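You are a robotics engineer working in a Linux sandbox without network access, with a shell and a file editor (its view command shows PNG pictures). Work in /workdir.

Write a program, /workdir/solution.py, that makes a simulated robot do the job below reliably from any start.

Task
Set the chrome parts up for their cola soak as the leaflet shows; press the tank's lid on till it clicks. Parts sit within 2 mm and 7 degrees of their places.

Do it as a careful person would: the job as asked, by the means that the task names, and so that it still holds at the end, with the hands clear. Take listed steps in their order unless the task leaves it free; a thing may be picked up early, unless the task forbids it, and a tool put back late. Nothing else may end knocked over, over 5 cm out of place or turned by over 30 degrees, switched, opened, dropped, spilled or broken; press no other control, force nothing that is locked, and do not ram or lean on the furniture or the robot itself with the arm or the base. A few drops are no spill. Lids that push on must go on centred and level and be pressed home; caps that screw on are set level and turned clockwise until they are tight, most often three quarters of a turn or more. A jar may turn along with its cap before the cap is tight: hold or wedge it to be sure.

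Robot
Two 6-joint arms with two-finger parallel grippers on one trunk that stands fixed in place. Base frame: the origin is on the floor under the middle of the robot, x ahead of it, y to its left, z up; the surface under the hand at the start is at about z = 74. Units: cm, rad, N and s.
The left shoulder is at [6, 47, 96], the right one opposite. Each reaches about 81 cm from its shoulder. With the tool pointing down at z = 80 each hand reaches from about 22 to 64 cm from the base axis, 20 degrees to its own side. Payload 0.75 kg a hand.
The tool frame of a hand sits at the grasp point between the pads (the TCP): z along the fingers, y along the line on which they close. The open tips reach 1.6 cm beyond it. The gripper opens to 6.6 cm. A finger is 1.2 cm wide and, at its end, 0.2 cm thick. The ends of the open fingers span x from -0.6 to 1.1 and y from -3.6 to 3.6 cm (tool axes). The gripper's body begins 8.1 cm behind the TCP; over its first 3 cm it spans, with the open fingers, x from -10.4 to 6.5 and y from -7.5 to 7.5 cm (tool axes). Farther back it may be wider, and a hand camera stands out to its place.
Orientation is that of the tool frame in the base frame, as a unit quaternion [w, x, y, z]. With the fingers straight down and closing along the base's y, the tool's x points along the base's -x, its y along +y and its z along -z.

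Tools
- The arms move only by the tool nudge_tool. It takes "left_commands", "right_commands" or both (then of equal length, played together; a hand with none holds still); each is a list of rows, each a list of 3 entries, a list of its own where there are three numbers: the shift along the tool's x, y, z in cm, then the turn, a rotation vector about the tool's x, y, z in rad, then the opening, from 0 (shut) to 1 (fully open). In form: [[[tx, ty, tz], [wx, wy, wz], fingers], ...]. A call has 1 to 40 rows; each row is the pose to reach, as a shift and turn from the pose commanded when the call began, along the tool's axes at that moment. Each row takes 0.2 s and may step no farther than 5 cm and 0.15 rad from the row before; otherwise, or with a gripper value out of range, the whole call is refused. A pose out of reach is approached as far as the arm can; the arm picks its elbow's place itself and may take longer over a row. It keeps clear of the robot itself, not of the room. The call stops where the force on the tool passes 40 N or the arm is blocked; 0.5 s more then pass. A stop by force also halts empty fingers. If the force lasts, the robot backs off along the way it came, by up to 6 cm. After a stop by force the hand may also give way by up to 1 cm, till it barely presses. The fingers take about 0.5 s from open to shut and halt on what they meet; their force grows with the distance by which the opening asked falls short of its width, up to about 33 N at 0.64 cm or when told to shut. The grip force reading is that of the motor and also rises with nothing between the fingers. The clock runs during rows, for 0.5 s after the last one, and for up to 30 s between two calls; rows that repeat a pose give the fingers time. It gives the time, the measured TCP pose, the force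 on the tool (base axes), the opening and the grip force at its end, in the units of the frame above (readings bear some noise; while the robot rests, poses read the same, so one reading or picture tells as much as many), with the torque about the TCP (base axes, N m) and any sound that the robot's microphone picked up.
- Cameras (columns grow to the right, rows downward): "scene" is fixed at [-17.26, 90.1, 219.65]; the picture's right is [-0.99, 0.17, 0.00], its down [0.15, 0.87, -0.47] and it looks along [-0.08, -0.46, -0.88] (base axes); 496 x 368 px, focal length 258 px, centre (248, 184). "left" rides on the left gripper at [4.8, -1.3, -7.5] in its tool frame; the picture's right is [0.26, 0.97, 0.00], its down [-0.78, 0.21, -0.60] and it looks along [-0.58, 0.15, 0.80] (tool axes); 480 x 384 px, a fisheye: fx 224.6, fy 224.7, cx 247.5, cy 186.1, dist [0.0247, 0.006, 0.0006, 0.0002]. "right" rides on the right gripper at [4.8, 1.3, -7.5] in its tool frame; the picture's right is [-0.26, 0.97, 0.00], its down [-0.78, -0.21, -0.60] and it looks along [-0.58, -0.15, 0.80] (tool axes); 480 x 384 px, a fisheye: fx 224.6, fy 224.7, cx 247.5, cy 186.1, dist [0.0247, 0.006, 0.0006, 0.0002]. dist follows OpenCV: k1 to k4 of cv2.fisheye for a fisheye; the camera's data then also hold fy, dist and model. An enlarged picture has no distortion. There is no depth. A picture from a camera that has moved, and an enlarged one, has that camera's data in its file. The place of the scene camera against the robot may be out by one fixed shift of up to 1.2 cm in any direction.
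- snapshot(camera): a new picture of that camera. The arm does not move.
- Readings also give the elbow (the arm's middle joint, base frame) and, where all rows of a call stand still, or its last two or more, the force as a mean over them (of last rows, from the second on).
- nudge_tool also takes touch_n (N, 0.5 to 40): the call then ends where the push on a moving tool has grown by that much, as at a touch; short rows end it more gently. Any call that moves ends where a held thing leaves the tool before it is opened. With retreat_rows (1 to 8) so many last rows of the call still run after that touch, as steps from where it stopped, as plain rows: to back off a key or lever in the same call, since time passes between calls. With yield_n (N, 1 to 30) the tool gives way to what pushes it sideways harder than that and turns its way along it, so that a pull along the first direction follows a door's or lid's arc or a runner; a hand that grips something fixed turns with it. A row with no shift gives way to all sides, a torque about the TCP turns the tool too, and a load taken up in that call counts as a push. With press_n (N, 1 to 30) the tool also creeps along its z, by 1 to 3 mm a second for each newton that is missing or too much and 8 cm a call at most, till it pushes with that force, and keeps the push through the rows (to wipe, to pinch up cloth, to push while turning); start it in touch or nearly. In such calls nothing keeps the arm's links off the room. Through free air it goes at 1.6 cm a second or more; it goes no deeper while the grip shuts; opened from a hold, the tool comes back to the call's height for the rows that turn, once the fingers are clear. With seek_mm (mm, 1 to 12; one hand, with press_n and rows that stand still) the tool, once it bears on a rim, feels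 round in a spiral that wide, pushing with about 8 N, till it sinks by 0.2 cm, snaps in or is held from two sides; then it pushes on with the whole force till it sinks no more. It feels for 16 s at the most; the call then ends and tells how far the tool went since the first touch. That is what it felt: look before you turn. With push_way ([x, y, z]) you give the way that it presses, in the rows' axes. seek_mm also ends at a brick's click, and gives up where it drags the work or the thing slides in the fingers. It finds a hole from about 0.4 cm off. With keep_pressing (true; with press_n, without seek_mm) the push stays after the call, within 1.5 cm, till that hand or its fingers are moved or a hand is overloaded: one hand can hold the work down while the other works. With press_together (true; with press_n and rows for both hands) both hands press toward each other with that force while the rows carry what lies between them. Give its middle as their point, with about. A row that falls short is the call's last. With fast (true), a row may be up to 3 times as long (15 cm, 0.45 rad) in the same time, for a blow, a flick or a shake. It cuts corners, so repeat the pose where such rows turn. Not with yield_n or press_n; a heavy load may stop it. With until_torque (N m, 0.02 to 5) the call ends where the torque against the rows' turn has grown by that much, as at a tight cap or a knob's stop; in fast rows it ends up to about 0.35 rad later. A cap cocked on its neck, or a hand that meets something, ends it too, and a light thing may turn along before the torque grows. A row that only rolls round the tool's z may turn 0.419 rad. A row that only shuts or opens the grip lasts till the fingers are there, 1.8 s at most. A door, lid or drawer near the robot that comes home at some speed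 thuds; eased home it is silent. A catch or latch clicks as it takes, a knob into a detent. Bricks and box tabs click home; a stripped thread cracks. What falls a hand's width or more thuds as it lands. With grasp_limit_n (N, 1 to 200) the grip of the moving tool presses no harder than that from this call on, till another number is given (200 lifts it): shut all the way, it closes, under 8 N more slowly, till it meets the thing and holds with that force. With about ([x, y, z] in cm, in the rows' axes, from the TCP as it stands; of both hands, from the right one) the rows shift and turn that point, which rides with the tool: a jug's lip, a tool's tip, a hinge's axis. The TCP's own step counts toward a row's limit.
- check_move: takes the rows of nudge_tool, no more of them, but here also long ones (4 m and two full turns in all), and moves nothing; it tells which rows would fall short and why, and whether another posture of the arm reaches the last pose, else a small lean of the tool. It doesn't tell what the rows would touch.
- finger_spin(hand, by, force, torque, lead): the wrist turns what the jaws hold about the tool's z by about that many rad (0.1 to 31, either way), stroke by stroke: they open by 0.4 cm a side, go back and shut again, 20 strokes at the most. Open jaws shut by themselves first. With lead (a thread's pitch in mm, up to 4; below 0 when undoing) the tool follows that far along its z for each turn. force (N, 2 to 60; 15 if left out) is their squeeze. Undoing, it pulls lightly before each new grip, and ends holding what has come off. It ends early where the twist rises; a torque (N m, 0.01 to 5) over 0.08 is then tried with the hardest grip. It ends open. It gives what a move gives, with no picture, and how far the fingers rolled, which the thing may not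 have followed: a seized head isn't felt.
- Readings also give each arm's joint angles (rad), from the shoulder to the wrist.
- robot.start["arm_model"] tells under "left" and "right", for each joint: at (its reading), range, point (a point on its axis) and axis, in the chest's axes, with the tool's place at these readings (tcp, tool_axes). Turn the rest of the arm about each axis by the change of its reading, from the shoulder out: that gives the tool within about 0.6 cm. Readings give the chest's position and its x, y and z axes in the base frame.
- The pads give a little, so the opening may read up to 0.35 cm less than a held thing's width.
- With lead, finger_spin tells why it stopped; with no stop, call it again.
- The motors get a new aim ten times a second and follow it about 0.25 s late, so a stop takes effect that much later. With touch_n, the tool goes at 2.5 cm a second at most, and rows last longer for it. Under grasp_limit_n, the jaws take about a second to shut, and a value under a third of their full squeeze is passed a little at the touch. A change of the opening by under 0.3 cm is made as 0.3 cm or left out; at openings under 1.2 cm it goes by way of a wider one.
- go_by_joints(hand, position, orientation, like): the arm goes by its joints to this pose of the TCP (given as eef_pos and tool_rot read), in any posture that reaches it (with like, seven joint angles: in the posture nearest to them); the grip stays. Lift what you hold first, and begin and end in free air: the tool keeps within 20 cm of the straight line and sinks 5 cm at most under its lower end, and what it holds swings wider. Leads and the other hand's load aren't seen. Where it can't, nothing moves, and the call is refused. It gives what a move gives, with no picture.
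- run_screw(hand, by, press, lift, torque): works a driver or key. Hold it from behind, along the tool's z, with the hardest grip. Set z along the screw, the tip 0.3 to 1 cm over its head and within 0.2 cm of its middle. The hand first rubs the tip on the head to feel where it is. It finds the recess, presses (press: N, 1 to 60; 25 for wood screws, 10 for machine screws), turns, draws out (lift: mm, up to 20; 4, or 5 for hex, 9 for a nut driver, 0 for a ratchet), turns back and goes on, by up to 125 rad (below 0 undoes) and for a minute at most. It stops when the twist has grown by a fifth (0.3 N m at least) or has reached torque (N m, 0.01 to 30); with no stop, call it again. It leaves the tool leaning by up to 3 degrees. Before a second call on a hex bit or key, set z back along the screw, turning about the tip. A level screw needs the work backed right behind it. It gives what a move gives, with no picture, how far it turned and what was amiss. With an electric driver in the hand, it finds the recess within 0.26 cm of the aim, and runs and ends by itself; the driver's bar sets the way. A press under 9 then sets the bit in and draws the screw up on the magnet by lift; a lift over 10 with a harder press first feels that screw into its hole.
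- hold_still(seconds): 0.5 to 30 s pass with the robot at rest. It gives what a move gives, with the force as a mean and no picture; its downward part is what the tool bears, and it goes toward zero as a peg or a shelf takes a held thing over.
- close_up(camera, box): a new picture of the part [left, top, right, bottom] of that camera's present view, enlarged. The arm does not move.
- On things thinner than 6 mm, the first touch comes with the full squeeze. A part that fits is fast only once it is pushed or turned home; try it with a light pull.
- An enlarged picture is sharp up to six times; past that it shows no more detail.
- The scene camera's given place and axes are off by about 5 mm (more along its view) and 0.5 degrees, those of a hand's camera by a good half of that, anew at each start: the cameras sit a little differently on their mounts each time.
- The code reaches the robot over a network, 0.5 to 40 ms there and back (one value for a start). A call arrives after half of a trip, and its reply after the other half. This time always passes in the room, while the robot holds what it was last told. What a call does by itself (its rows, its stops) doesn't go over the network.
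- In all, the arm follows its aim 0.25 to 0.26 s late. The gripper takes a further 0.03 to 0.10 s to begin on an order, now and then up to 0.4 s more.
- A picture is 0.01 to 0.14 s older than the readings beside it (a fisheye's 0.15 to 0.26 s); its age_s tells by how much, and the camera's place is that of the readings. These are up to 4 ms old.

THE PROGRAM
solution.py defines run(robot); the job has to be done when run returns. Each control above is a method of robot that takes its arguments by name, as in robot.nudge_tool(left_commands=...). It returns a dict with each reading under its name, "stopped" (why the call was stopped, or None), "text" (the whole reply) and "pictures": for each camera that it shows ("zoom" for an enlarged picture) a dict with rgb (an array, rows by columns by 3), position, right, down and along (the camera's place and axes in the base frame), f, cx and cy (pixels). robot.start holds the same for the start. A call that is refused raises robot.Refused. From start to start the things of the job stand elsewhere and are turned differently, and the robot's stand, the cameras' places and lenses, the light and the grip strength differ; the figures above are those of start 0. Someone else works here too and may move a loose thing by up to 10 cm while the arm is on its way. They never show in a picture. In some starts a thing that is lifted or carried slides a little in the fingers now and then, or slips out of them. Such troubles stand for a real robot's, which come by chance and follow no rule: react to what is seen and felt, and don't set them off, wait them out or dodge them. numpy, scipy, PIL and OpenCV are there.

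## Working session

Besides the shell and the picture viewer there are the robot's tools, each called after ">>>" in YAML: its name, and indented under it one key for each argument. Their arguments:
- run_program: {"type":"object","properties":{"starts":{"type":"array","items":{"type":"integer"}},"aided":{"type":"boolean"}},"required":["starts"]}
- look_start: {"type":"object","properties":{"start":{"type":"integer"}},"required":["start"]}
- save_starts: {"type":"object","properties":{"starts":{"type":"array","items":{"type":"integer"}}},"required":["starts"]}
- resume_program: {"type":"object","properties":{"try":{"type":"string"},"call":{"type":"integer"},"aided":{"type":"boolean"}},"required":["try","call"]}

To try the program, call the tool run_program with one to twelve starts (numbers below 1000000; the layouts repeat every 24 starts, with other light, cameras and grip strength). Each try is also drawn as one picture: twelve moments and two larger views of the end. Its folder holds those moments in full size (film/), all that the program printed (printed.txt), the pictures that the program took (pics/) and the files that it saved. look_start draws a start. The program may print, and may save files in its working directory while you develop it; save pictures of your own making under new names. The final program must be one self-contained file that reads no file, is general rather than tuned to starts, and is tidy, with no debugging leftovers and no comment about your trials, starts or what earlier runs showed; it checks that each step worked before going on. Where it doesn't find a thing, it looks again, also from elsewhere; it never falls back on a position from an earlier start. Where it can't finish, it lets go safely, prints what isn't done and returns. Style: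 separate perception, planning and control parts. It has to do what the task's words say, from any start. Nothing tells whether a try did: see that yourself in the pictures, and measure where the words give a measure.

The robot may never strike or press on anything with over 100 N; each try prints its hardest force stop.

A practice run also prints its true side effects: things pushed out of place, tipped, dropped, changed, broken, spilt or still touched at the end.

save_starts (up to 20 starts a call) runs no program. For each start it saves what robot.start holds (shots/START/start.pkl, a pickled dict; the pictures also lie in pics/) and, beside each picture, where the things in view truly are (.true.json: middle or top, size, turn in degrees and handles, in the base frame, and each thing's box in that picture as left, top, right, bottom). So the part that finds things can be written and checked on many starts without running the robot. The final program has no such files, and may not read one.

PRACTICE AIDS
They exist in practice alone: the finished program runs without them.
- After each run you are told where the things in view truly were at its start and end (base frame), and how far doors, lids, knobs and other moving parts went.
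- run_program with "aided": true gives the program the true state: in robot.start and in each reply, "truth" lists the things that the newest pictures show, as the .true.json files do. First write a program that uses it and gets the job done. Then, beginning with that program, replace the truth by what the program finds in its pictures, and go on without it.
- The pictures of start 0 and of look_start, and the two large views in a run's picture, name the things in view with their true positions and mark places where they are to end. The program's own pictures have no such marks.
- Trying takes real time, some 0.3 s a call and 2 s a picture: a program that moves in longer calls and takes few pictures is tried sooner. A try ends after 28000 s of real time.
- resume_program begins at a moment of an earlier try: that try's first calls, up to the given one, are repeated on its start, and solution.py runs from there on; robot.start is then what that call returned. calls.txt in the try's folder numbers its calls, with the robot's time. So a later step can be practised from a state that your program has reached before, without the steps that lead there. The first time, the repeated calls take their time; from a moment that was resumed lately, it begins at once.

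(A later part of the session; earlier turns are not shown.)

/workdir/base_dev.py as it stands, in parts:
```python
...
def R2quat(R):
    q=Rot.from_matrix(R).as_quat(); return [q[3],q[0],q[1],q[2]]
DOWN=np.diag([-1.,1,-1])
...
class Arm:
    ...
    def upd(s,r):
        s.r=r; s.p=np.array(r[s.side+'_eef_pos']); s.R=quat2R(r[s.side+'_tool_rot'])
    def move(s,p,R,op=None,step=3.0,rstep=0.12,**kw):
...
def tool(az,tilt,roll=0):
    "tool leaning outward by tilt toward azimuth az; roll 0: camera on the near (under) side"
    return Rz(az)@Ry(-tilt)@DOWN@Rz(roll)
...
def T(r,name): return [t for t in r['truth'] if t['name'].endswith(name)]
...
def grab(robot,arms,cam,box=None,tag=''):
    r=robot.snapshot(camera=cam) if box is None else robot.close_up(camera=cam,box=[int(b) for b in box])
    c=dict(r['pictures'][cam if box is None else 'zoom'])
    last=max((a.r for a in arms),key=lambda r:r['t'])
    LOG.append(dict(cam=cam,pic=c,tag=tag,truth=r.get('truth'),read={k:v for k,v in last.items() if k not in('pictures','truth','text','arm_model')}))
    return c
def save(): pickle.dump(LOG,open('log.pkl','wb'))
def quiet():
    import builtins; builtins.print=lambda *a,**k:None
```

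View /workdir/v/a.png

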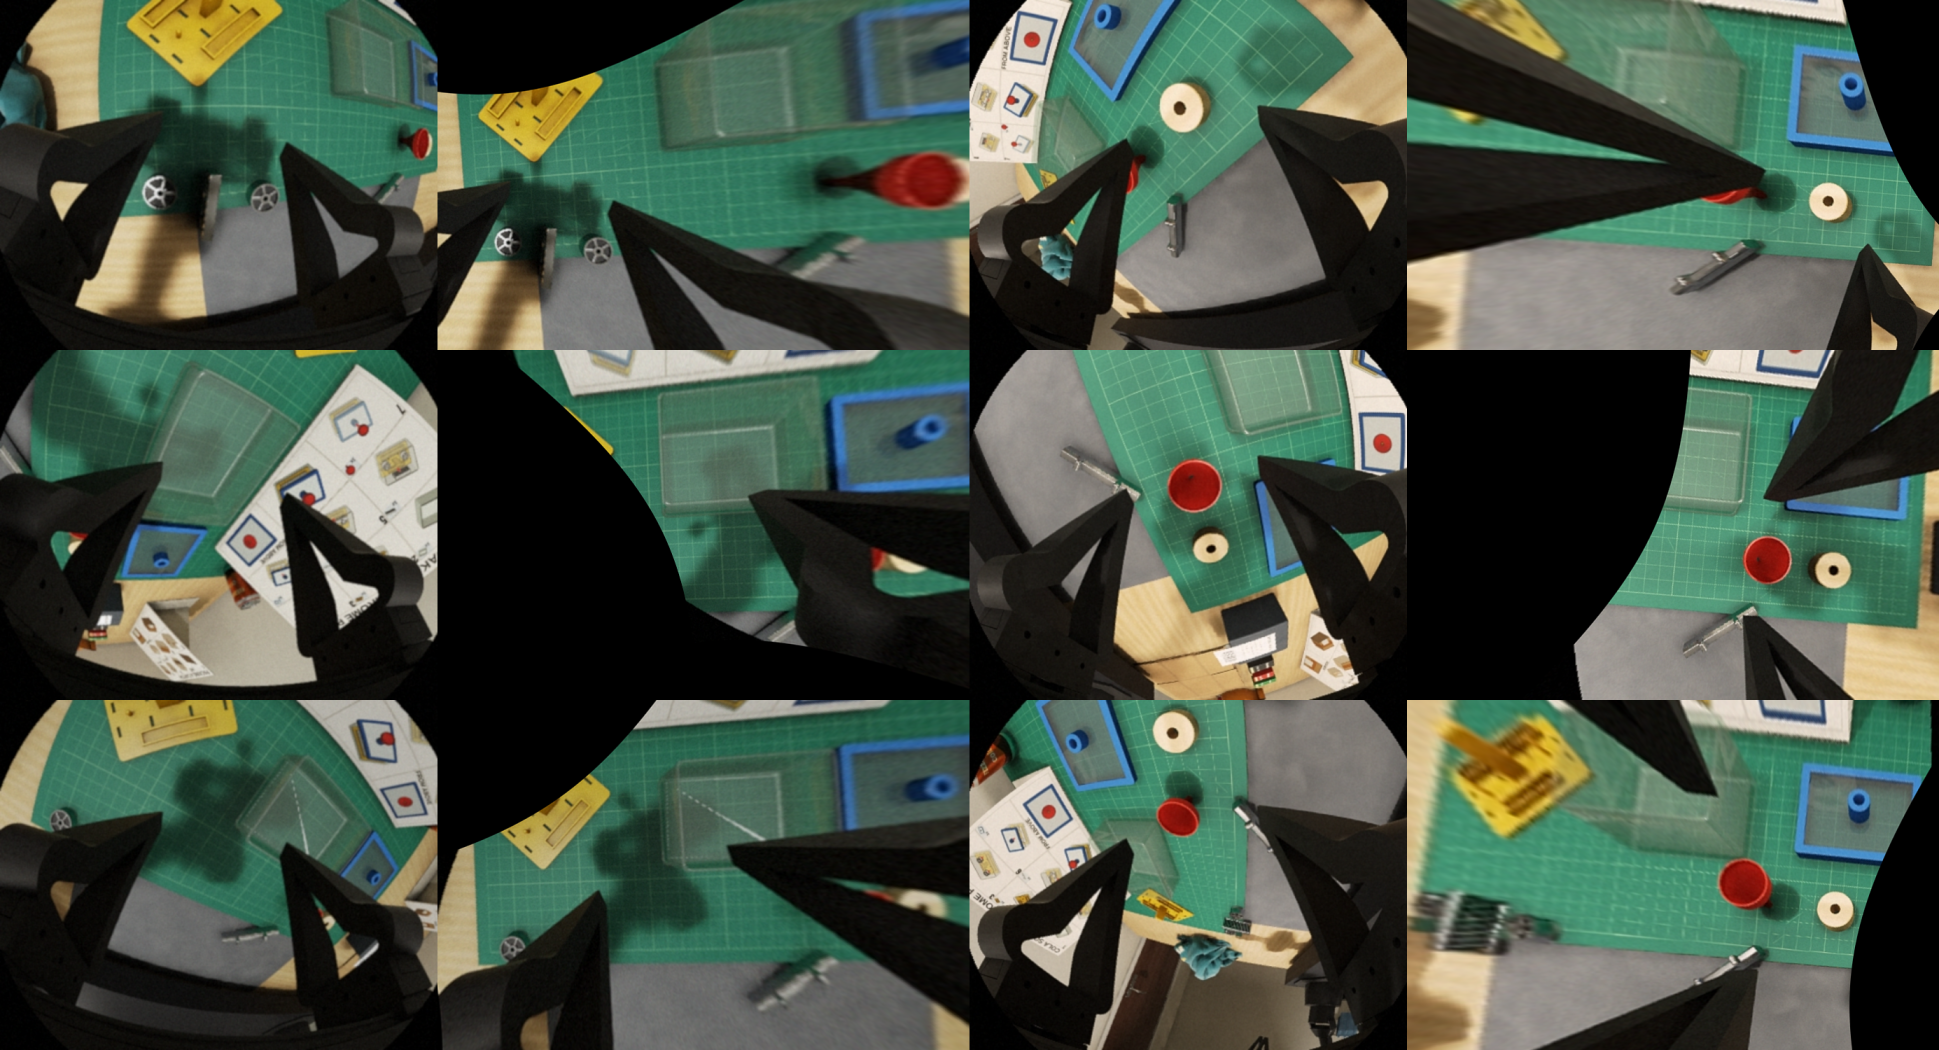

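```bash
cd /workdir; cat > vis0.py <<'EOF'
import numpy as np, cv2, pickle
from scipy.spatial.transform import Rotation as Rot
def rotv(w): return Rot.from_rotvec(w).as_matrix()
def logR(R): return Rot.from_matrix(R).as_rotvec()
class View:
    def __init__(s,c):
        s.rgb=c['rgb']; s.p=np.array(c['position'],float)
        s.R=Rot.from_matrix(np.stack([c['right'],c['down'],c['along']],1)).as_matrix()
        s.f=np.array([c['f'],c.get('fy',c['f'])]); s.c=np.array([c['cx'],c['cy']])-PIX
        s.k=np.array(c['dist']) if c.get('model')=='fisheye' else None
    def pix(s,d):
        if s.k is None: return s.c+s.f*d[...,:2]/np.maximum(d[...,2:],1e-3)
        r=np.hypot(d[...,0],d[...,1])+1e-12; th=np.arctan2(r,d[...,2]); t2=th*th
        td=th*(1+t2*(s.k[0]+t2*(s.k[1]+t2*(s.k[2]+t2*s.k[3]))))
        return s.c+s.f*d[...,:2]*(td/r)[...,None]
    def project(s,P): return s.pix((np.asarray(P,float)-s.p)@s.R)
    def rays(s,uv):
        m=(np.asarray(uv,float)-s.c)/s.f
        if s.k is None:
            d=np.concatenate([m,np.ones_like(m[...,:1])],-1); return d/np.linalg.norm(d,axis=-1,keepdims=True)
        td=np.linalg.norm(m,axis=-1)+1e-12; th=td.copy()
        for _ in range(6):
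            t2=th*th; th=td/(1+t2*(s.k[0]+t2*(s.k[1]+t2*(s.k[2]+t2*s.k[3]))))
        return np.concatenate([m*(np.sin(th)/td)[...,None],np.cos(th)[...,None]],-1)
    def hit(s,uv,z):
        d=s.rays(uv)@s.R.T; return s.p+d*((z-s.p[2])/d[...,2])[...,None]
    def ortho(s,x0,x1,y0,y1,z,res,img=None):
        X,Y=np.meshgrid(np.arange(x1,x0,-res),np.arange(y1,y0,-res),indexing='ij')
        uv=s.project(np.stack([X,Y,np.full_like(X,z)],-1)).astype(np.float32)
        return cv2.remap(s.rgb if img is None else img,uv[...,0],uv[...,1],cv2.INTER_CUBIC)
PIX=0.5
def ridges(v,sig=1.0):
    im=v.rgb.astype(np.float32); sm=cv2.GaussianBlur(im,(0,0),2.0)
    green=(sm[...,1]>1.25*sm[...,0]+3)&(sm[...,1]>1.05*sm[...,2])&(sm[...,1]>18)
    green=cv2.erode(green.astype(np.uint8),np.ones((7,7),np.uint8))>0
    g=cv2.GaussianBlur(np.log(im.sum(2)+20),(0,0),sig)
    gy,gx=np.gradient(g); gxy,gxx=np.gradient(gx); gyy=np.gradient(gy,axis=0)
    a,b=cv2.GaussianBlur((gxx-gyy)/2,(0,0),1.3),cv2.GaussianBlur(gxy,(0,0),1.3)
    ang=0.5*np.arctan2(-b,-a); nx,ny=np.cos(ang),np.sin(ang)
    lam=gxx*nx*nx+2*gxy*nx*ny+gyy*ny*ny; t=-(gx*nx+gy*ny)/np.minimum(lam,-1e-6)
    st=np.hypot(a,b)
    ok=green&(lam<-0.006)&(abs(t*nx)<.55)&(abs(t*ny)<.55)&(st>0.0025)
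    y,x=np.nonzero(ok); uv=np.stack([x+(t*nx)[ok],y+(t*ny)[ok]],1); tan=np.stack([-ny[ok],nx[ok]],1)
    r=v.rays(uv); n=np.cross(r,v.rays(uv+tan)); n/=np.linalg.norm(n,axis=1,keepdims=True)
    return r,n,-lam[ok],uv
def gridpose(v,z=74.6,pitch=2.0):
    r,n,w,uv=ridges(v); R=v.R.copy(); p=v.p.copy()
    keep=(r@R.T)[:,2]<-0.45; r,n,w,uv=r[keep],n[keep],w[keep],uv[keep]
    for s in (.15,.1,.08,.06,.05,.05):
        N=n@R.T; ax=(abs(N[:,1])<abs(N[:,0])).astype(int); E=np.eye(3)[ax]; e=(N*E).sum(1)
        J=np.cross(N,E); W=1/(1+(e/s)**2)**2
        R=rotv(-np.linalg.solve(J.T@(J*W[:,None])+.5*np.eye(3),J.T@(W*e)))@R
    k=abs(e)<.12; r,ax,w,uv=r[k],1-ax[k],w[k],uv[k]
    d=r@R.T; i=np.arange(len(d)); a=-d[i,ax]/d[:,2]; W=d[:,2]**4
    hs=p[2]-z+np.arange(-2,2,.05)
    S=np.array([[(W[ax==j]*np.exp(2j*np.pi*(h*a[ax==j]+p[j])/pitch)).sum() for j in (0,1)] for h in hs])
    b=abs(S).sum(1).argmax(); p[2]=z+hs[b]; p[:2]-=np.angle(S[b])*pitch/2/np.pi
    for s in (4,3,2,1.5,1,.7,.5,.5):
        d=r@R.T; t=(z-p[2])/d[:,2]; P=p+d*t[:,None]; e=(P[i,ax]+pitch/2)%pitch-pitch/2
        G=np.eye(3)[ax].copy(); G[:,2]=-d[i,ax]/d[:,2]; sc=v.f[0]/t/np.linalg.norm(G,axis=1)
        J=np.hstack([G,np.cross(d*t[:,None],G)])*sc[:,None]; e=e*sc; W=1/(1+(e/s)**2)**2*np.minimum(1,sc/8)**2
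        H=J.T@(J*W[:,None]); x=-np.linalg.solve(H,J.T@(W*e)); p=p+x[:3]; R=rotv(x[3:])@R
    inl=abs(e)<1
    return p,R,dict(n=len(e),inl=inl.mean(),rms=np.sqrt((e[inl]**2).mean()),sd=np.sqrt(np.diag(np.linalg.inv(H)))*.4,P=P[inl],ax=ax[inl],w=w[inl],sc=sc[inl])
EOF
cat > t3.py <<'EOF'
from vis0 import *
np.set_printoptions(precision=2,suppress=True,linewidth=200)
log=pickle.load(open(f'runs/008_start0/log.pkl','rb'))
ims=[]
for i,e in enumerate(log[5:]):
    v=View(e['pic']); p,R,info=gridpose(v)
    if i%4==0: print(i,p-v.p,np.degrees(logR(R@v.R.T)),info['n'],round(info['inl'],2),round(info['rms'],2),info['sd'][:3]*10,np.degrees(info['sd'][3:]))
    if i in (4,28):
        v.p,v.R=p,R; ims.append(v.ortho(30,70,-40,40,74.6,.06))
cv2.imwrite('v/a.png',np.vstack(ims)[...,::-1])
EOF
python3 t3.py
```

```text
0 [ 0.17 -2.07  0.5 ] [ 3.73 -0.48 -4.5 ] 2430 0.86 0.31 [0.18 0.12 0.08] [0.03 0.04 0.01]
4 [0.52 0.33 0.58] [ 3.57 -0.94 -3.02] 3786 0.81 0.32 [0.17 0.13 0.05] [0.02 0.03 0.01]
8 [-1.89 -0.35  0.4 ] [ 3.86 -1.98 -4.15] 3484 0.83 0.32 [0.08 0.08 0.07] [0.02 0.03 0.01]
12 [0.75 1.24 0.27] [ 3.04 -1.23 -5.64] 1749 0.83 0.29 [0.15 0.18 0.16] [0.03 0.05 0.02]
16 [-1.46 -1.61  0.83] [ 2.82 -0.42 -5.71] 3710 0.85 0.31 [0.11 0.11 0.09] [0.03 0.03 0.01]
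20 [-0.12  0.38  0.16] [ 3.16 -1.6  -4.06] 2170 0.87 0.28 [0.22 0.31 0.18] [0.06 0.05 0.02]
24 [-0.28 -0.6  -0.09] [-2.33 -0.8   4.99] 3792 0.92 0.24 [0.09 0.08 0.03] [0.02 0.02 0.01]
28 [-0.25 -0.99 -0.04] [-1.46 -1.56  5.1 ] 2966 0.92 0.26 [0.14 0.13 0.06] [0.03 0.03 0.01]
32 [ 0.49 -0.88  0.39] [-0.98 -1.69  5.1 ] 2584 0.89 0.3 [0.11 0.11 0.11] [0.03 0.04 0.01]
36 [-1.34 -0.93 -0.14] [-1.57 -0.93  5.41] 2283 0.92 0.25 [0.13 0.17 0.09] [0.04 0.03 0.01]
40 [-0.43  0.06  0.33] [-5.06  2.32  5.11] 2152 0.52 0.47 [0.22 0.22 0.11] [0.06 0.06 0.02]
44 [-2.12 -0.3  -0.03] [-2.58 -2.23  4.38] 2185 0.91 0.31 [0.19 0.15 0.07] [0.03 0.04 0.01]
```

View /workdir/v/a.png

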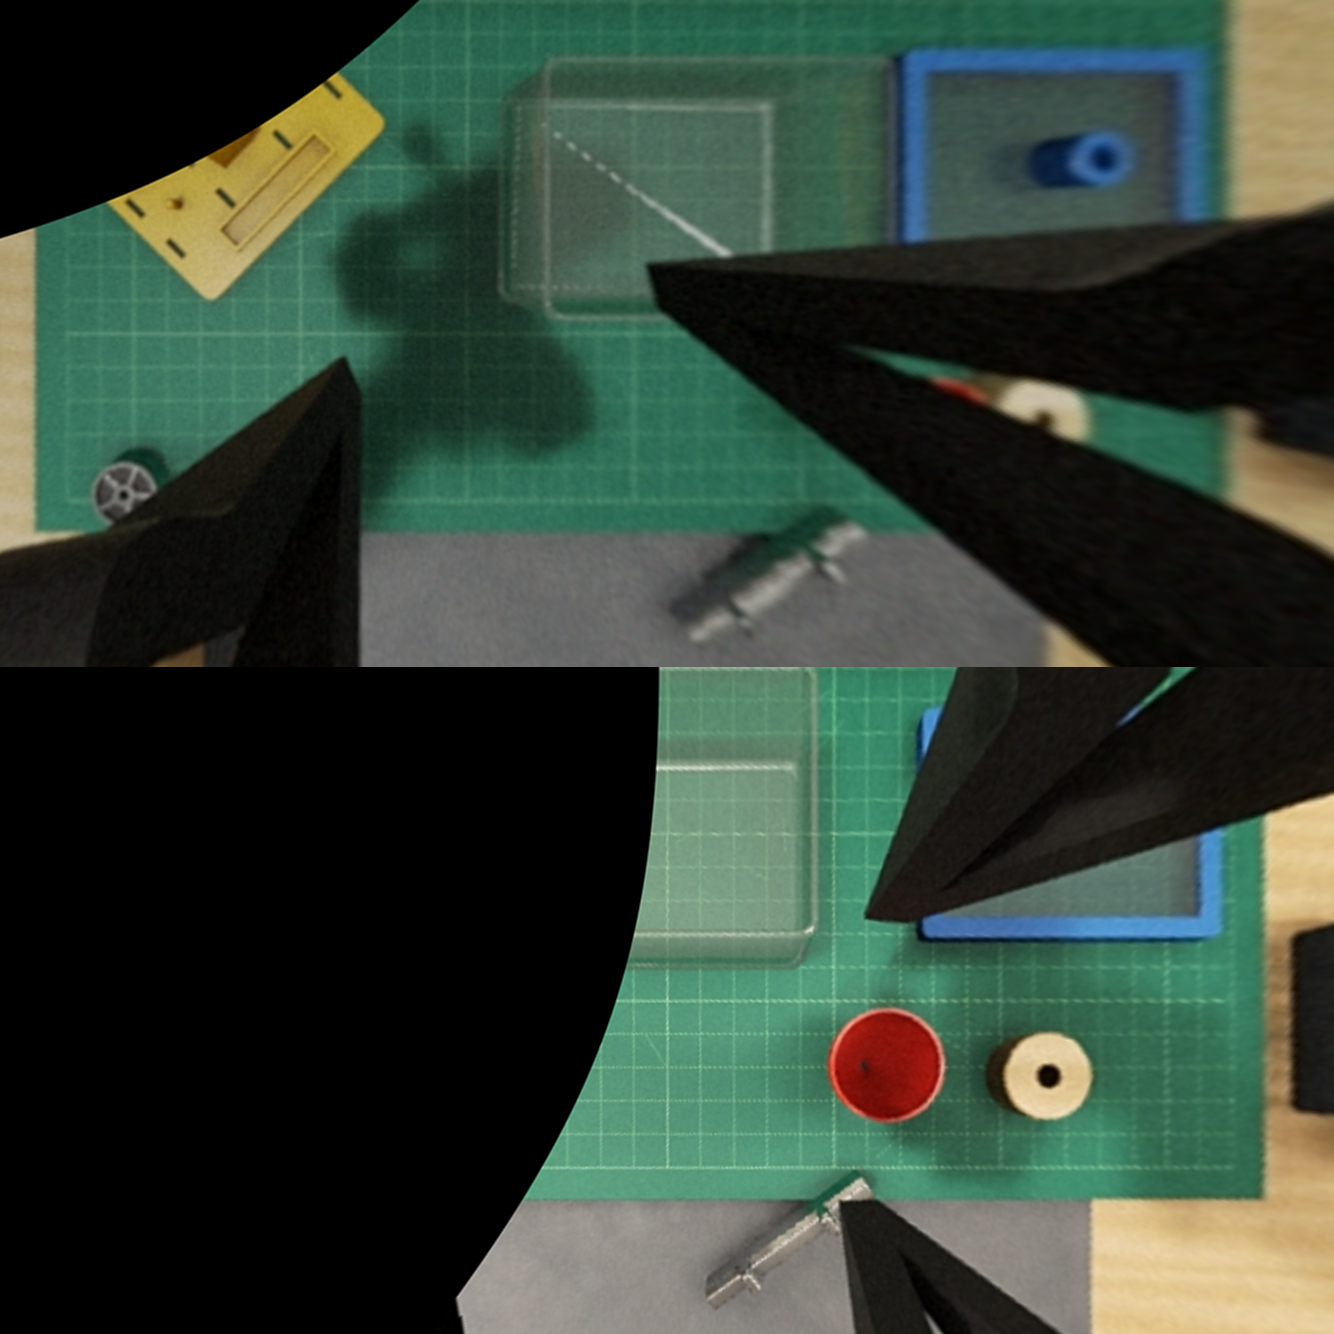

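```bash
cd /workdir; cat > t4.py <<'EOF'
from vis0 import *
from scipy.optimize import least_squares
np.set_printoptions(precision=2,suppress=True,linewidth=200)
def quat2R(q): return Rot.from_quat([q[1],q[2],q[3],q[0]]).as_matrix()
def fk(m,q,frames=False):
    R=np.eye(3); t=np.zeros(3); F=[]
    for j in range(7):
        a=np.array(m['axis'][j],float); pt=np.array(m['point'][j])+[0,0,96]
        if not a.any(): F.append(None); continue
        a/=np.linalg.norm(a); F.append((R@pt+t,R@a))
        Q=rotv(a*(q[j]-m['at'][j])); t=t+R@(pt-Q@pt); R=R@Q
    out=R@(np.array(m['tcp'])+[0,0,96])+t, R@Rot.from_matrix(np.array(m['tool_axes']).T).as_matrix()
    return (out,F) if frames else out
def measure(e,yc):
    v=View(e['pic']); off=np.array([39.8,yc,0]); v.p=v.p-off
    p,R,info=gridpose(v); conf=[]
    for j in (0,1):
        m=(info['ax']==j)&(info['sc']>5); k=np.round(info['P'][m,j]/2).astype(int)%5; s=(info['w']/np.minimum(info['sc'],12))[m]
        sc=np.array([np.median(s[k==c]) if (k==c).sum()>10 else 0 for c in range(5)]); b=sc.argmax(); p[j]-=2*((b+2)%5-2); conf.append(sc.max()/np.sort(sc)[-2])
    return p+off,R,v.p+off,v.R,info,min(conf)
if __name__=='__main__':
  D={}
  for s,yc in ((0,1),(9,6)):
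    log=pickle.load(open(f'runs/008_start{s}/log.pkl','rb')); st=pickle.load(open(f'runs/008_start{s}/start.pkl','rb'))
    for side in('left','right'):
        m=st['arm_model'][side]; d=[]
        for e in log:
            if e['cam']!=side: continue
            p,R,p0,R0,info,conf=measure(e,yc); q=np.array(e['read'][side+'_joint angles'])
            tp,tR=fk(m,q); ep,eR=np.array(e['read'][side+'_eef_pos']),quat2R(e['read'][side+'_tool_rot'])
            if s==0 and side=='left': print(p-p0,np.degrees(logR(R@R0.T)),round(info['inl'],2),round(conf,2),'| fk',tp-ep,np.degrees(logR(tR@eR.T)),'| mount',(p0-ep)@eR, q)
            if info['inl']>.7 and conf>1.15: d.append((q,p,R,p0,R0,ep,eR))
        D[s,side]=(m,d); print(s,side,len(d))
  pickle.dump(D,open('cal.pkl','wb'))
EOF
python3 t4.py
```

```text
[-0.03 -1.07  0.5 ] [ 3.73 -0.48 -4.5 ] 0.86 1.52 | fk [-0.03 -0.04 -0.04] [ 0.08  0.02 -0.05] | mount [ 4.72 -1.23 -7.38] [ 0.44  0.23  0.    2.    0.11  0.43 -2.93]
[-0.49 -0.76  0.14] [ 3.39 -1.42 -4.71] 0.8 1.81 | fk [-0.03 -0.03 -0.02] [-0.02  0.01 -0.04] | mount [ 4.81 -1.23 -7.37] [ 0.72  0.53  0.    1.48 -0.01  0.95  2.65]
[0.07 0.02 0.65] [ 3.88 -1.32 -2.64] 0.83 1.45 | fk [0.03 0.   0.  ] [-0.08  0.07  0.01] | mount [ 4.82 -1.35 -7.38] [ 0.81  0.81  0.    0.87 -0.25  1.11 -0.38]
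[0.47 0.29 0.42] [ 4.14 -2.44 -4.16] 0.8 1.71 | fk [0.02 0.04 0.06] [-0.03  0.04  0.07] | mount [ 4.82 -1.34 -7.37] [ 0.74  0.76  0.    1.11  0.19  0.99 -0.57]
[ 0.32 -0.67  0.58] [ 3.57 -0.94 -3.02] 0.81 1.52 | fk [-0.02 -0.03  0.05] [0.   0.   0.06] | mount [ 4.72 -1.25 -7.37] [ 0.6   0.61  0.    1.1  -0.    1.2  -2.14]
[-0.12  0.37  0.23] [ 3.58 -1.39 -4.33] 0.88 1.7 | fk [ 0.04 -0.    0.07] [-0.09 -0.01  0.12] | mount [ 4.89 -1.3  -7.36] [ 0.83  0.17  0.    1.78 -0.15  0.94  0.98]
[0.07 0.07 0.71] [ 3.91 -0.32 -3.54] 0.88 1.71 | fk [ 0.01 -0.01 -0.02] [ 0.11  0.02 -0.1 ] | mount [ 4.85 -1.35 -7.35] [ 0.63  0.33  0.    1.82 -0.21  0.54 -0.27]
[ 0.65 -0.02  0.58] [ 3.45 -0.85 -3.69] 0.87 1.75 | fk [ 0.03  0.05 -0.03] [-0.03  0.04  0.17] | mount [ 4.85 -1.39 -7.37] [ 0.75  0.17  0.    2.11 -0.55  0.48  0.18]
[-0.09  0.65  0.4 ] [ 3.86 -1.98 -4.15] 0.83 1.82 | fk [ 0.01  0.05 -0.03] [ 0.04 -0.01  0.08] | mount [ 4.87 -1.36 -7.38] [ 0.86  0.62  0.    1.4  -0.23  0.66  0.12]
[-0.62 -0.07 -0.2 ] [ 3.2  -2.47 -4.25] 0.85 1.84 | fk [ 0.01  0.02 -0.07] [ 0.04 -0.03 -0.03] | mount [ 4.86 -1.24 -7.33] [0.85 0.64 0.   1.09 0.12 1.16 1.73]
[ 0.06 -0.69  0.78] [ 4.01 -1.41 -3.  ] 0.83 1.72 | fk [ 0.01  0.03 -0.06] [0.04 0.1  0.1 ] | mount [ 4.73 -1.31 -7.39] [ 0.69  0.66  0.    1.14 -0.16  0.82 -1.84]
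[ 1.13  0.9  -0.36] [ 2.11 -0.57 -6.12] 0.5 1.74 | fk [ 0.01  0.01 -0.04] [ 0.06  0.11 -0.04] | mount [ 4.84 -1.36 -7.34] [ 0.38  0.4   0.    1.58  0.25  0.74 -1.08]
[0.55 0.24 0.27] [ 3.04 -1.23 -5.64] 0.83 1.81 | fk [-0.02  0.01  0.01] [ 0.03 -0.03  0.04] | mount [ 4.9  -1.34 -7.36] [ 0.61  0.11  0.    2.15  0.21  0.51 -0.15]
[0.1 0.7 0.3] [ 2.92 -1.52 -4.35] 0.82 1.68 | fk [0.04 0.01 0.01] [-0.02 -0.05 -0.03] | mount [ 4.84 -1.32 -7.35] [ 0.79  0.46  0.    1.64  0.26  0.73 -0.48]
[-0.2   0.12  0.12] [ 3.64 -0.89 -4.54] 0.89 1.71 | fk [ 0.   -0.03  0.04] [-0.14 -0.    0.02] | mount [ 4.91 -1.32 -7.38] [ 0.7   0.27  0.    1.72 -0.21  0.83  0.71]
[0.51 0.48 0.52] [ 2.6  -1.89 -2.86] 0.81 1.86 | fk [ 0.02  0.02 -0.07] [0.02 0.05 0.12] | mount [ 4.79 -1.33 -7.33] [ 0.91  0.53  0.    1.24  0.09  1.19 -0.86]
[ 0.34 -0.61  0.83] [ 2.82 -0.42 -5.71] 0.85 1.65 | fk [ 0.01 -0.03  0.05] [-0.06 -0.1  -0.03] | mount [ 4.82 -1.35 -7.36] [ 0.67  0.43  0.    1.52 -0.07  1.01 -0.43]
[-0.13  0.84  0.26] [ 3.57 -1.88 -5.48] 0.84 1.8 | fk [-0.01 -0.02 -0.02] [-0.13  0.02  0.01] | mount [ 4.87 -1.32 -7.35] [0.77 0.7  0.   1.16 0.05 1.13 0.36]
[-0.31 -0.82  0.25] [ 3.84 -1.54 -3.98] 0.88 1.83 | fk [-0.01 -0.01 -0.03] [ 0.04  0.06 -0.09] | mount [ 4.82 -1.16 -7.35] [ 0.77  0.3   0.    1.57 -0.14  0.96  2.91]
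[ 0.31 -0.7   0.6 ] [ 3.79 -0.56 -3.13] 0.83 1.32 | fk [-0.03 -0.02 -0.04] [0.05 0.09 0.14] | mount [ 4.74 -1.26 -7.36] [ 0.53  0.79  0.    0.84 -0.    1.4  -2.26]
[-0.32 -0.62  0.16] [ 3.16 -1.6  -4.06] 0.87 1.82 | fk [ 0.03  0.04 -0.01] [ 0.05 -0.02 -0.02] | mount [ 4.83 -1.21 -7.35] [ 0.82  0.43  0.    1.39 -0.    1.26  2.6 ]
[0.14 0.11 0.34] [ 3.63 -0.87 -3.03] 0.79 1.48 | fk [ 0.03  0.02 -0.06] [0.07 0.04 0.13] | mount [ 4.79 -1.34 -7.37] [ 0.59  0.86  0.    0.84  0.21  1.07 -1.24]
[-0.05  0.28  0.23] [ 3.4 -1.7 -4.6] 0.79 1.59 | fk [0.01 0.01 0.01] [0.05 0.04 0.  ] | mount [ 4.89 -1.34 -7.38] [ 0.93  0.48  0.    1.56 -0.27  0.83  0.95]
[ 0.24 -0.77  0.6 ] [ 3.65 -0.96 -3.16] 0.84 1.63 | fk [-0.04 -0.03 -0.03] [-0.09 -0.01 -0.02] | mount [ 4.74 -1.25 -7.36] [ 0.68  0.77  0.    0.95 -0.06  1.33 -2.43]
0 left 23
0 right 20
9 left 23
9 right 22
```

```bash
cd /workdir; cat > t5.py <<'EOF'
from t4 import *
D=pickle.load(open('cal.pkl','rb'))
J6=[0,1,3,4,5,6]
def mount(side):
    s=1 if side=='left' else -1
    R=np.array([[0.26*s,0.97,0],[-0.78,0.21*s,-0.60],[-0.58,0.15*s,0.80]]).T
    return np.array([4.8,-1.3*s,-7.5]),Rot.from_matrix(R).as_matrix()
def torques(m,q):
    (p,R),F=fk(m,q,True); pts=[((F[1][0]+F[3][0])/2,1,0.8),((F[3][0]+F[5][0])/2,3,0.9),(p-12*R[:,2]-1.0*R[:,0],6,0.9)]
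    return np.array([sum(np.cross(c-F[j][0],[0,0,-9.81*w])@F[j][1]/100 for c,k,w in pts if k>=j) for j in J6])
for (s,side),(m,d) in D.items():
    mp,mR=mount(side); tq=[torques(m,x[0]) for x in d]
    print(s,side,'reported mount',np.degrees(np.mean([logR(mR.T@x[6].T@x[4]) for x in d],0)),np.degrees(np.std([logR(mR.T@x[6].T@x[4]) for x in d],0)))
    for name in ('off','off+sag'):
        def res(x,prior=True):
            out=[]
            for (q,p,R,*_),t in zip(d,tq):
                qq=q.copy(); qq[J6]+=x[:6]+(x[12:18]*t if 'sag' in name else 0)
                tp,tR=fk(m,qq); cp=tp+tR@(mp+x[6:9]); cR=tR@mR@rotv(x[9:12])
                out.append(np.r_[(p-cp)*10,np.degrees(logR(R@cR.T))*5])
            out=np.array(out)
            return np.r_[out.ravel(),x[:6]/.1,x[6:9]/.3,x[9:12]/.01,x[12:18]/.05] if prior else out
        r=least_squares(res,np.zeros(18),loss='soft_l1',f_scale=1); x=r.x; e=res(x,False)
        print('  ',name,'off',np.degrees(x[:6]),'mount',x[6:9],np.degrees(x[9:12]),'sag',np.degrees(x[12:]),'rms mm',np.sqrt((e[:,:3]**2).mean(0)),'deg',np.sqrt((e[:,3:]**2).mean(0))/5)
    if s==0 and side=='left':
        for (q,p,R,*_),t,ee in zip(d,tq,e):
            qq=q.copy(); qq[J6]+=x[:6]+x[12:18]*t; (tp,tR),F=fk(m,qq,True); cp=tp+tR@(mp+x[6:9])
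            Jm=np.array([np.r_[np.cross(F[j][1],cp-F[j][0]),F[j][1]] for j in J6]).T
            print(np.degrees(np.linalg.solve(Jm,np.r_[ee[:3]/10,np.radians(ee[3:]/5)])),t,ee[:3])
EOF
python3 t5.py
```

```text
0 left reported mount [0.1  0.08 0.12] [0.05 0.05 0.06]
   off off [ 0.96  1.13 -1.38 -3.16  1.5  -2.3 ] mount [ 0.18  0.18 -0.56] [ 0.18  0.02 -0.03] sag [0. 0. 0. 0. 0. 0.] rms mm [1.44 2.43 1.1 ] deg [0.3  0.33 0.61]
   off+sag off [ 0.93  2.29 -3.01 -3.16  1.3  -2.39] mount [ 0.16  0.19 -0.75] [ 0.22  0.01 -0.04] sag [ -0.    -0.11   0.42  -0.26  -0.31 -15.31] rms mm [1.42 2.34 0.86] deg [0.3  0.29 0.52]
[ 0.12 -0.33  0.34 -0.55 -0.06  0.79] [ 0.    6.1   3.38 -0.05  0.24 -0.02] [-1.58  0.48  0.79]
[-0.05  0.03  0.03 -0.07 -0.03 -0.11] [0.   8.05 3.65 0.04 0.05 0.01] [ 0.24  0.41 -0.45]
[-0.02  0.6  -1.11  0.13  0.69 -0.38] [ 0.    9.85  4.27  0.12  0.3  -0.03] [ 1.22 -0.93 -0.04]
[ 0.21  0.51 -1.11 -1.53  0.48  0.83] [ 0.    9.46  4.08 -0.14  0.26  0.  ] [ 2.29 -1.22  0.76]
[ 0.03  0.24 -0.24  0.11 -0.12  0.25] [ 0.    8.83  4.05 -0.07  0.11 -0.02] [ 0.51 -0.84 -1.06]
[-0.1  -0.13  0.22  0.02  0.02 -0.13] [0.   6.28 3.92 0.14 0.22 0.01] [-0.2   1.29 -0.2 ]
[ 0.19 -0.22 -0.03 -0.11  0.78  0.89] [ 0.    7.01  3.71  0.03  0.37 -0.02] [-2.21 -0.43  1.57]
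[-0.31  0.43 -0.47  0.65 -0.07 -0.5 ] [ 0.    5.75  3.41  0.11  0.27 -0.03] [ 2.28 -0.51 -0.92]
[-0.15 -0.56  0.87 -0.18 -0.23 -0.2 ] [ 0.    8.8   3.97  0.08  0.38 -0.01] [-0.49  3.38  0.84]
[ 0.03  0.35 -0.56 -0.24  0.18 -0.06] [0.   8.98 4.08 0.01 0.16 0.02] [ 0.87 -0.99 -0.53]
[-0.04  0.17 -0.63  0.32  0.28 -0.51] [ 0.    9.18  4.2   0.    0.33 -0.04] [ 1.22 -1.    1.64]
[ 0.1   0.48 -0.51 -0.24 -0.39 -0.05] [ 0.    5.38  3.41 -0.05  0.33  0.01] [ 2.69 -1.98 -0.86]
[-0.05 -0.71  1.18 -0.22 -0.54  0.67] [ 0.    7.77  3.72 -0.13  0.27  0.01] [-2.62  3.26  0.3 ]
[ 0.19  0.14  0.15  0.18 -0.29 -0.1 ] [0.   6.9  3.91 0.14 0.27 0.  ] [-1.19 -1.25 -1.71]
[-0.39 -0.95  1.51  0.25 -1.06  0.36] [ 0.    8.45  4.09 -0.12  0.19 -0.01] [-0.21  4.39  0.28]
[ 0.69  0.35 -1.01  1.08  0.45 -1.37] [ 0.    7.75  3.89  0.    0.2  -0.01] [-1.2  -7.24  1.63]
[-0.07 -0.67  1.08 -0.55 -0.39 -1.13] [0.   9.15 4.01 0.   0.2  0.01] [-0.47  4.27  0.51]
[-0.11  0.07 -0.22  0.22  0.12 -0.1 ] [0.   7.07 3.93 0.1  0.13 0.02] [0.88 0.09 0.49]
[ 0.07  0.37 -0.72 -0.1   0.42  0.11] [ 0.    9.51  3.99 -0.07  0.02 -0.01] [ 0.6  -0.89  0.12]
[ 0.03  0.04  0.04  0.01 -0.06  0.  ] [ 0.    7.71  3.81  0.05 -0.04  0.  ] [-0.24 -0.25 -0.52]
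[ 0.02  0.11 -0.17  0.12  0.25  0.31] [ 0.    9.98  4.22 -0.21  0.27 -0.02] [-0.62 -0.38 -0.37]
[-0.22  0.2  -0.36  0.36  0.08 -0.7 ] [0.   7.91 3.79 0.18 0.22 0.01] [1.81 0.12 0.07]
[-0.1   0.37 -0.74  0.    0.5   0.21] [ 0.    9.36  3.93 -0.01 -0.   -0.  ] [1.41 0.39 0.13]
0 right reported mount [ 0.07 -0.01 -0.2 ] [0.05 0.05 0.05]
   off off [ 0.56  0.07 -0.11 -1.42 -0.1  -3.97] mount [-0.31 -0.01  0.1 ] [-0.2  -0.13 -0.16] sag [0. 0. 0. 0. 0. 0.] rms mm [1.18 1.7  1.06] deg [0.23 0.34 0.48]
   off+sag off [ 0.56  0.2  -1.75 -1.39 -0.24 -3.98] mount [-0.34 -0.01  0.2 ] [-0.25 -0.11 -0.15] sag [ 0.   -0.03  0.43  2.47  1.19 -1.74] rms mm [1.17 1.5  1.04] deg [0.24 0.26 0.48]
9 left reported mount [0.1  0.03 0.14] [0.06 0.06 0.06]
   off off [-0.3   1.18 -1.42 -0.67  1.93  2.55] mount [-0.26  0.19  0.11] [ 0.21 -0.13 -0.17] sag [0. 0. 0. 0. 0. 0.] rms mm [1.8  2.24 1.29] deg [0.45 0.37 0.75]
   off+sag off [-0.32  2.4  -2.92 -0.69  1.68  2.48] mount [-0.29  0.21 -0.07] [ 0.14 -0.17 -0.21] sag [  0.    -0.13   0.39   1.45   0.16 -12.38] rms mm [1.82 2.24 0.87] deg [0.41 0.31 0.72]
9 right reported mount [ 0.12 -0.04 -0.13] [0.08 0.06 0.04]
   off off [-0.17 -0.83  0.82  0.86 -0.77  2.63] mount [-0.1   0.17 -0.13] [ 0.1  -0.02 -0.05] sag [0. 0. 0. 0. 0. 0.] rms mm [2.33 2.58 1.49] deg [0.34 0.44 0.83]
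   off+sag off [-0.18 -1.15 -1.31  0.88 -0.85  2.59] mount [-0.13  0.17  0.01] [ 0.07 -0.03 -0.06] sag [ 0.    0.01  0.56  1.43  1.09 -2.08] rms mm [2.25 2.43 1.26] deg [0.36 0.44 0.82]
```

```bash
cd /workdir; cat base_dev.py > solution.py; cat >> solution.py <<'EOF'
def run(robot):
    quiet()
    L=Arm(robot,'left'); Rr=Arm(robot,'right'); A=(L,Rr)
    pickle.dump({k:v for k,v in robot.start.items()},open('start.pkl','wb'))
    Rr.move([25,-40,105],DOWN)
    R=tool(-40,15,180); p=np.array([47,16,88.])
    L.upd(robot.go_by_joints(hand='left',position=list(p),orientation=R2quat(R)))
    def shot(): grab(robot,A,'left',[120,0,380,230],tag=(p.copy(),R.copy()))
    shot()
    for k in range(3):
        L.upd(robot.hold_still(seconds=1)); shot()
    for ax in range(3):
        for sg in [1]*5+[-1]*10+[1]*5:
            d=np.eye(3)[ax]*sg*(.2 if ax<2 else .4); p=p+d
            L.upd(robot.nudge_tool(left_commands=[[list(R.T@d),[0,0,0],1]]*3)); shot()
    for sg in [1]*3+[-1]*6+[1]*3:
        w=[0,0,sg*.02]; R=R@Rot.from_rotvec(w).as_matrix()
        L.upd(robot.nudge_tool(left_commands=[[[0,0,0],w,1]]*3)); shot()
    save()
EOF
cat > t6.py <<'EOF'
from t4 import *
import sys
d=sys.argv[1]; log=pickle.load(open(d+'/log.pkl','rb')); st=pickle.load(open(d+'/start.pkl','rb')); m=st['arm_model']['left']; J6=[0,1,3,4,5,6]
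for i,e in enumerate(log):
    p,R,p0,R0,info,conf=measure(e,1); q=np.array(e['read']['left_joint angles'])
    ep=np.array(e['read']['left_eef_pos']); eR=quat2R(e['read']['left_tool_rot'])
    (tp,tR),F=fk(m,q,True); Jm=np.array([np.r_[np.cross(F[j][1],p0-F[j][0]),F[j][1]] for j in J6]).T
    err=np.r_[p-p0,logR(R@R0.T)]; tcp=p+R@R0.T@(ep-p0)
    if i==0: e0=err; c0=e['tag'][0]; t0=tcp-ep
    print(i,'cmd',np.round((e['tag'][0]-c0)*10).astype(int),'rd',np.round((ep-c0)*10,1),'true-rd',np.round((tcp-ep-t0)*10,1),'dq',np.degrees(np.linalg.solve(Jm,err-e0)),np.round(e['read']['left_force']).astype(int))
EOF
```

```text
(no output)
```

>>> run_program:
  starts: [0]

```text
start 0: the program ran to its end; ended at 92 s after 153 calls; force stops 0; side effects: none; picture: runs/009_start0/film.png
truly, at the start (base frame, cm): yellow soak rack middle [60.8, 24.9, 76.9], turned 136.0 degrees; large chrome rim middle [41.1, 30.7, 75.5], turned -96.0 degrees; large chrome rim middle [39.3, 19.1, 75.5], turned -61.0 degrees; large chrome grille middle [39.2, 25.6, 76.1], turned 170.0 degrees; long chrome bumper middle [35.8, -6.2, 75.7], turned -53.0 degrees; small red funnel middle [45.9, -10.6, 77.1], turned 8.0 degrees; blue tank lid middle [59.8, -22.5, 76.0], turned -90.0 degrees; glass soak tank middle [57.8, 1.0, 77.7], turned -90.0 degrees; wooden funnel stand middle [45.3, -20.5, 75.6], turned -90.0 degrees; green project board middle [64.8, 1.0, 74.3], turned -90.0 degrees; shipping label middle [45.5, -43.0, 81.5], turned -90.0 degrees; label feeder middle [48.1, -43.0, 77.7], turned -90.0 degrees; teal club t-shirt middle [50.4, 54.1, 78.1], its own corners (two of the hem, then the upper outer ends) [[36.9, 58.5, 74.2], [50.5, 55.9, 74.1], [41.9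, 46.5, 74.3], [43.5, 62.0, 74.1]], the middle of its top edge [64.4, 53.2, 74.9], 13% lying open
truly, at the end (base frame, cm): yellow soak rack middle [60.8, 24.9, 76.9], turned 136.0 degrees; large chrome rim middle [41.1, 30.7, 75.5], turned -96.0 degrees; large chrome rim middle [39.3, 19.1, 75.5], turned -61.0 degrees; large chrome grille middle [39.2, 25.6, 76.1], turned 170.0 degrees; long chrome bumper middle [35.8, -6.2, 75.7], turned -53.0 degrees; small red funnel middle [45.9, -10.6, 77.1], turned 8.0 degrees; blue tank lid middle [59.8, -22.5, 76.0], turned -90.0 degrees; glass soak tank middle [57.8, 1.0, 77.7], turned -90.0 degrees; green project board middle [64.8, 1.0, 74.3], turned -90.0 degrees; shipping label middle [45.5, -43.0, 81.5], turned -90.0 degrees; brown carton left wall middle [28.0, -59.0, 74.8], turned to 2.0 degrees (shut 90.0, open 0.0); brown carton left bottom flap middle [19.5, -59.0, 74.8], turned to 0.0 degrees (shut 90.0, open 0.0); label feeder middle [48.1, -43.0, 77.7], turned -90.0 degrees; chrome soak leaflet middle [80.9, 1.0, 87.9], turned -90.0 degrees; brown carton left top flap middle [36.5, -59.0, 74.8], turned to 0.0 degrees (shut 90.0, open 0.0); brown carton middle [28.0, -62.5, 74.2], turned -90.0 degrees
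truly, parts that move: brown carton left wall turns from 90 (shut) to 0 (open) degrees: 2 at the start, 2 to 2 on the way, 2 at the end; brown carton left bottom flap turns from 90 (shut) to 0 (open) degrees: 0 at the start, 0 to 0 on the way, 0 at the end; brown carton left top flap turns from 90 (shut) to 0 (open) degrees: 0 at the start, 0 to 0 on the way, 0 at the end; brown carton front bottom flap turns from 90 (shut) to 0 (open) degrees: 0 at the start, 0 to 0 on the way, 0 at the end
```

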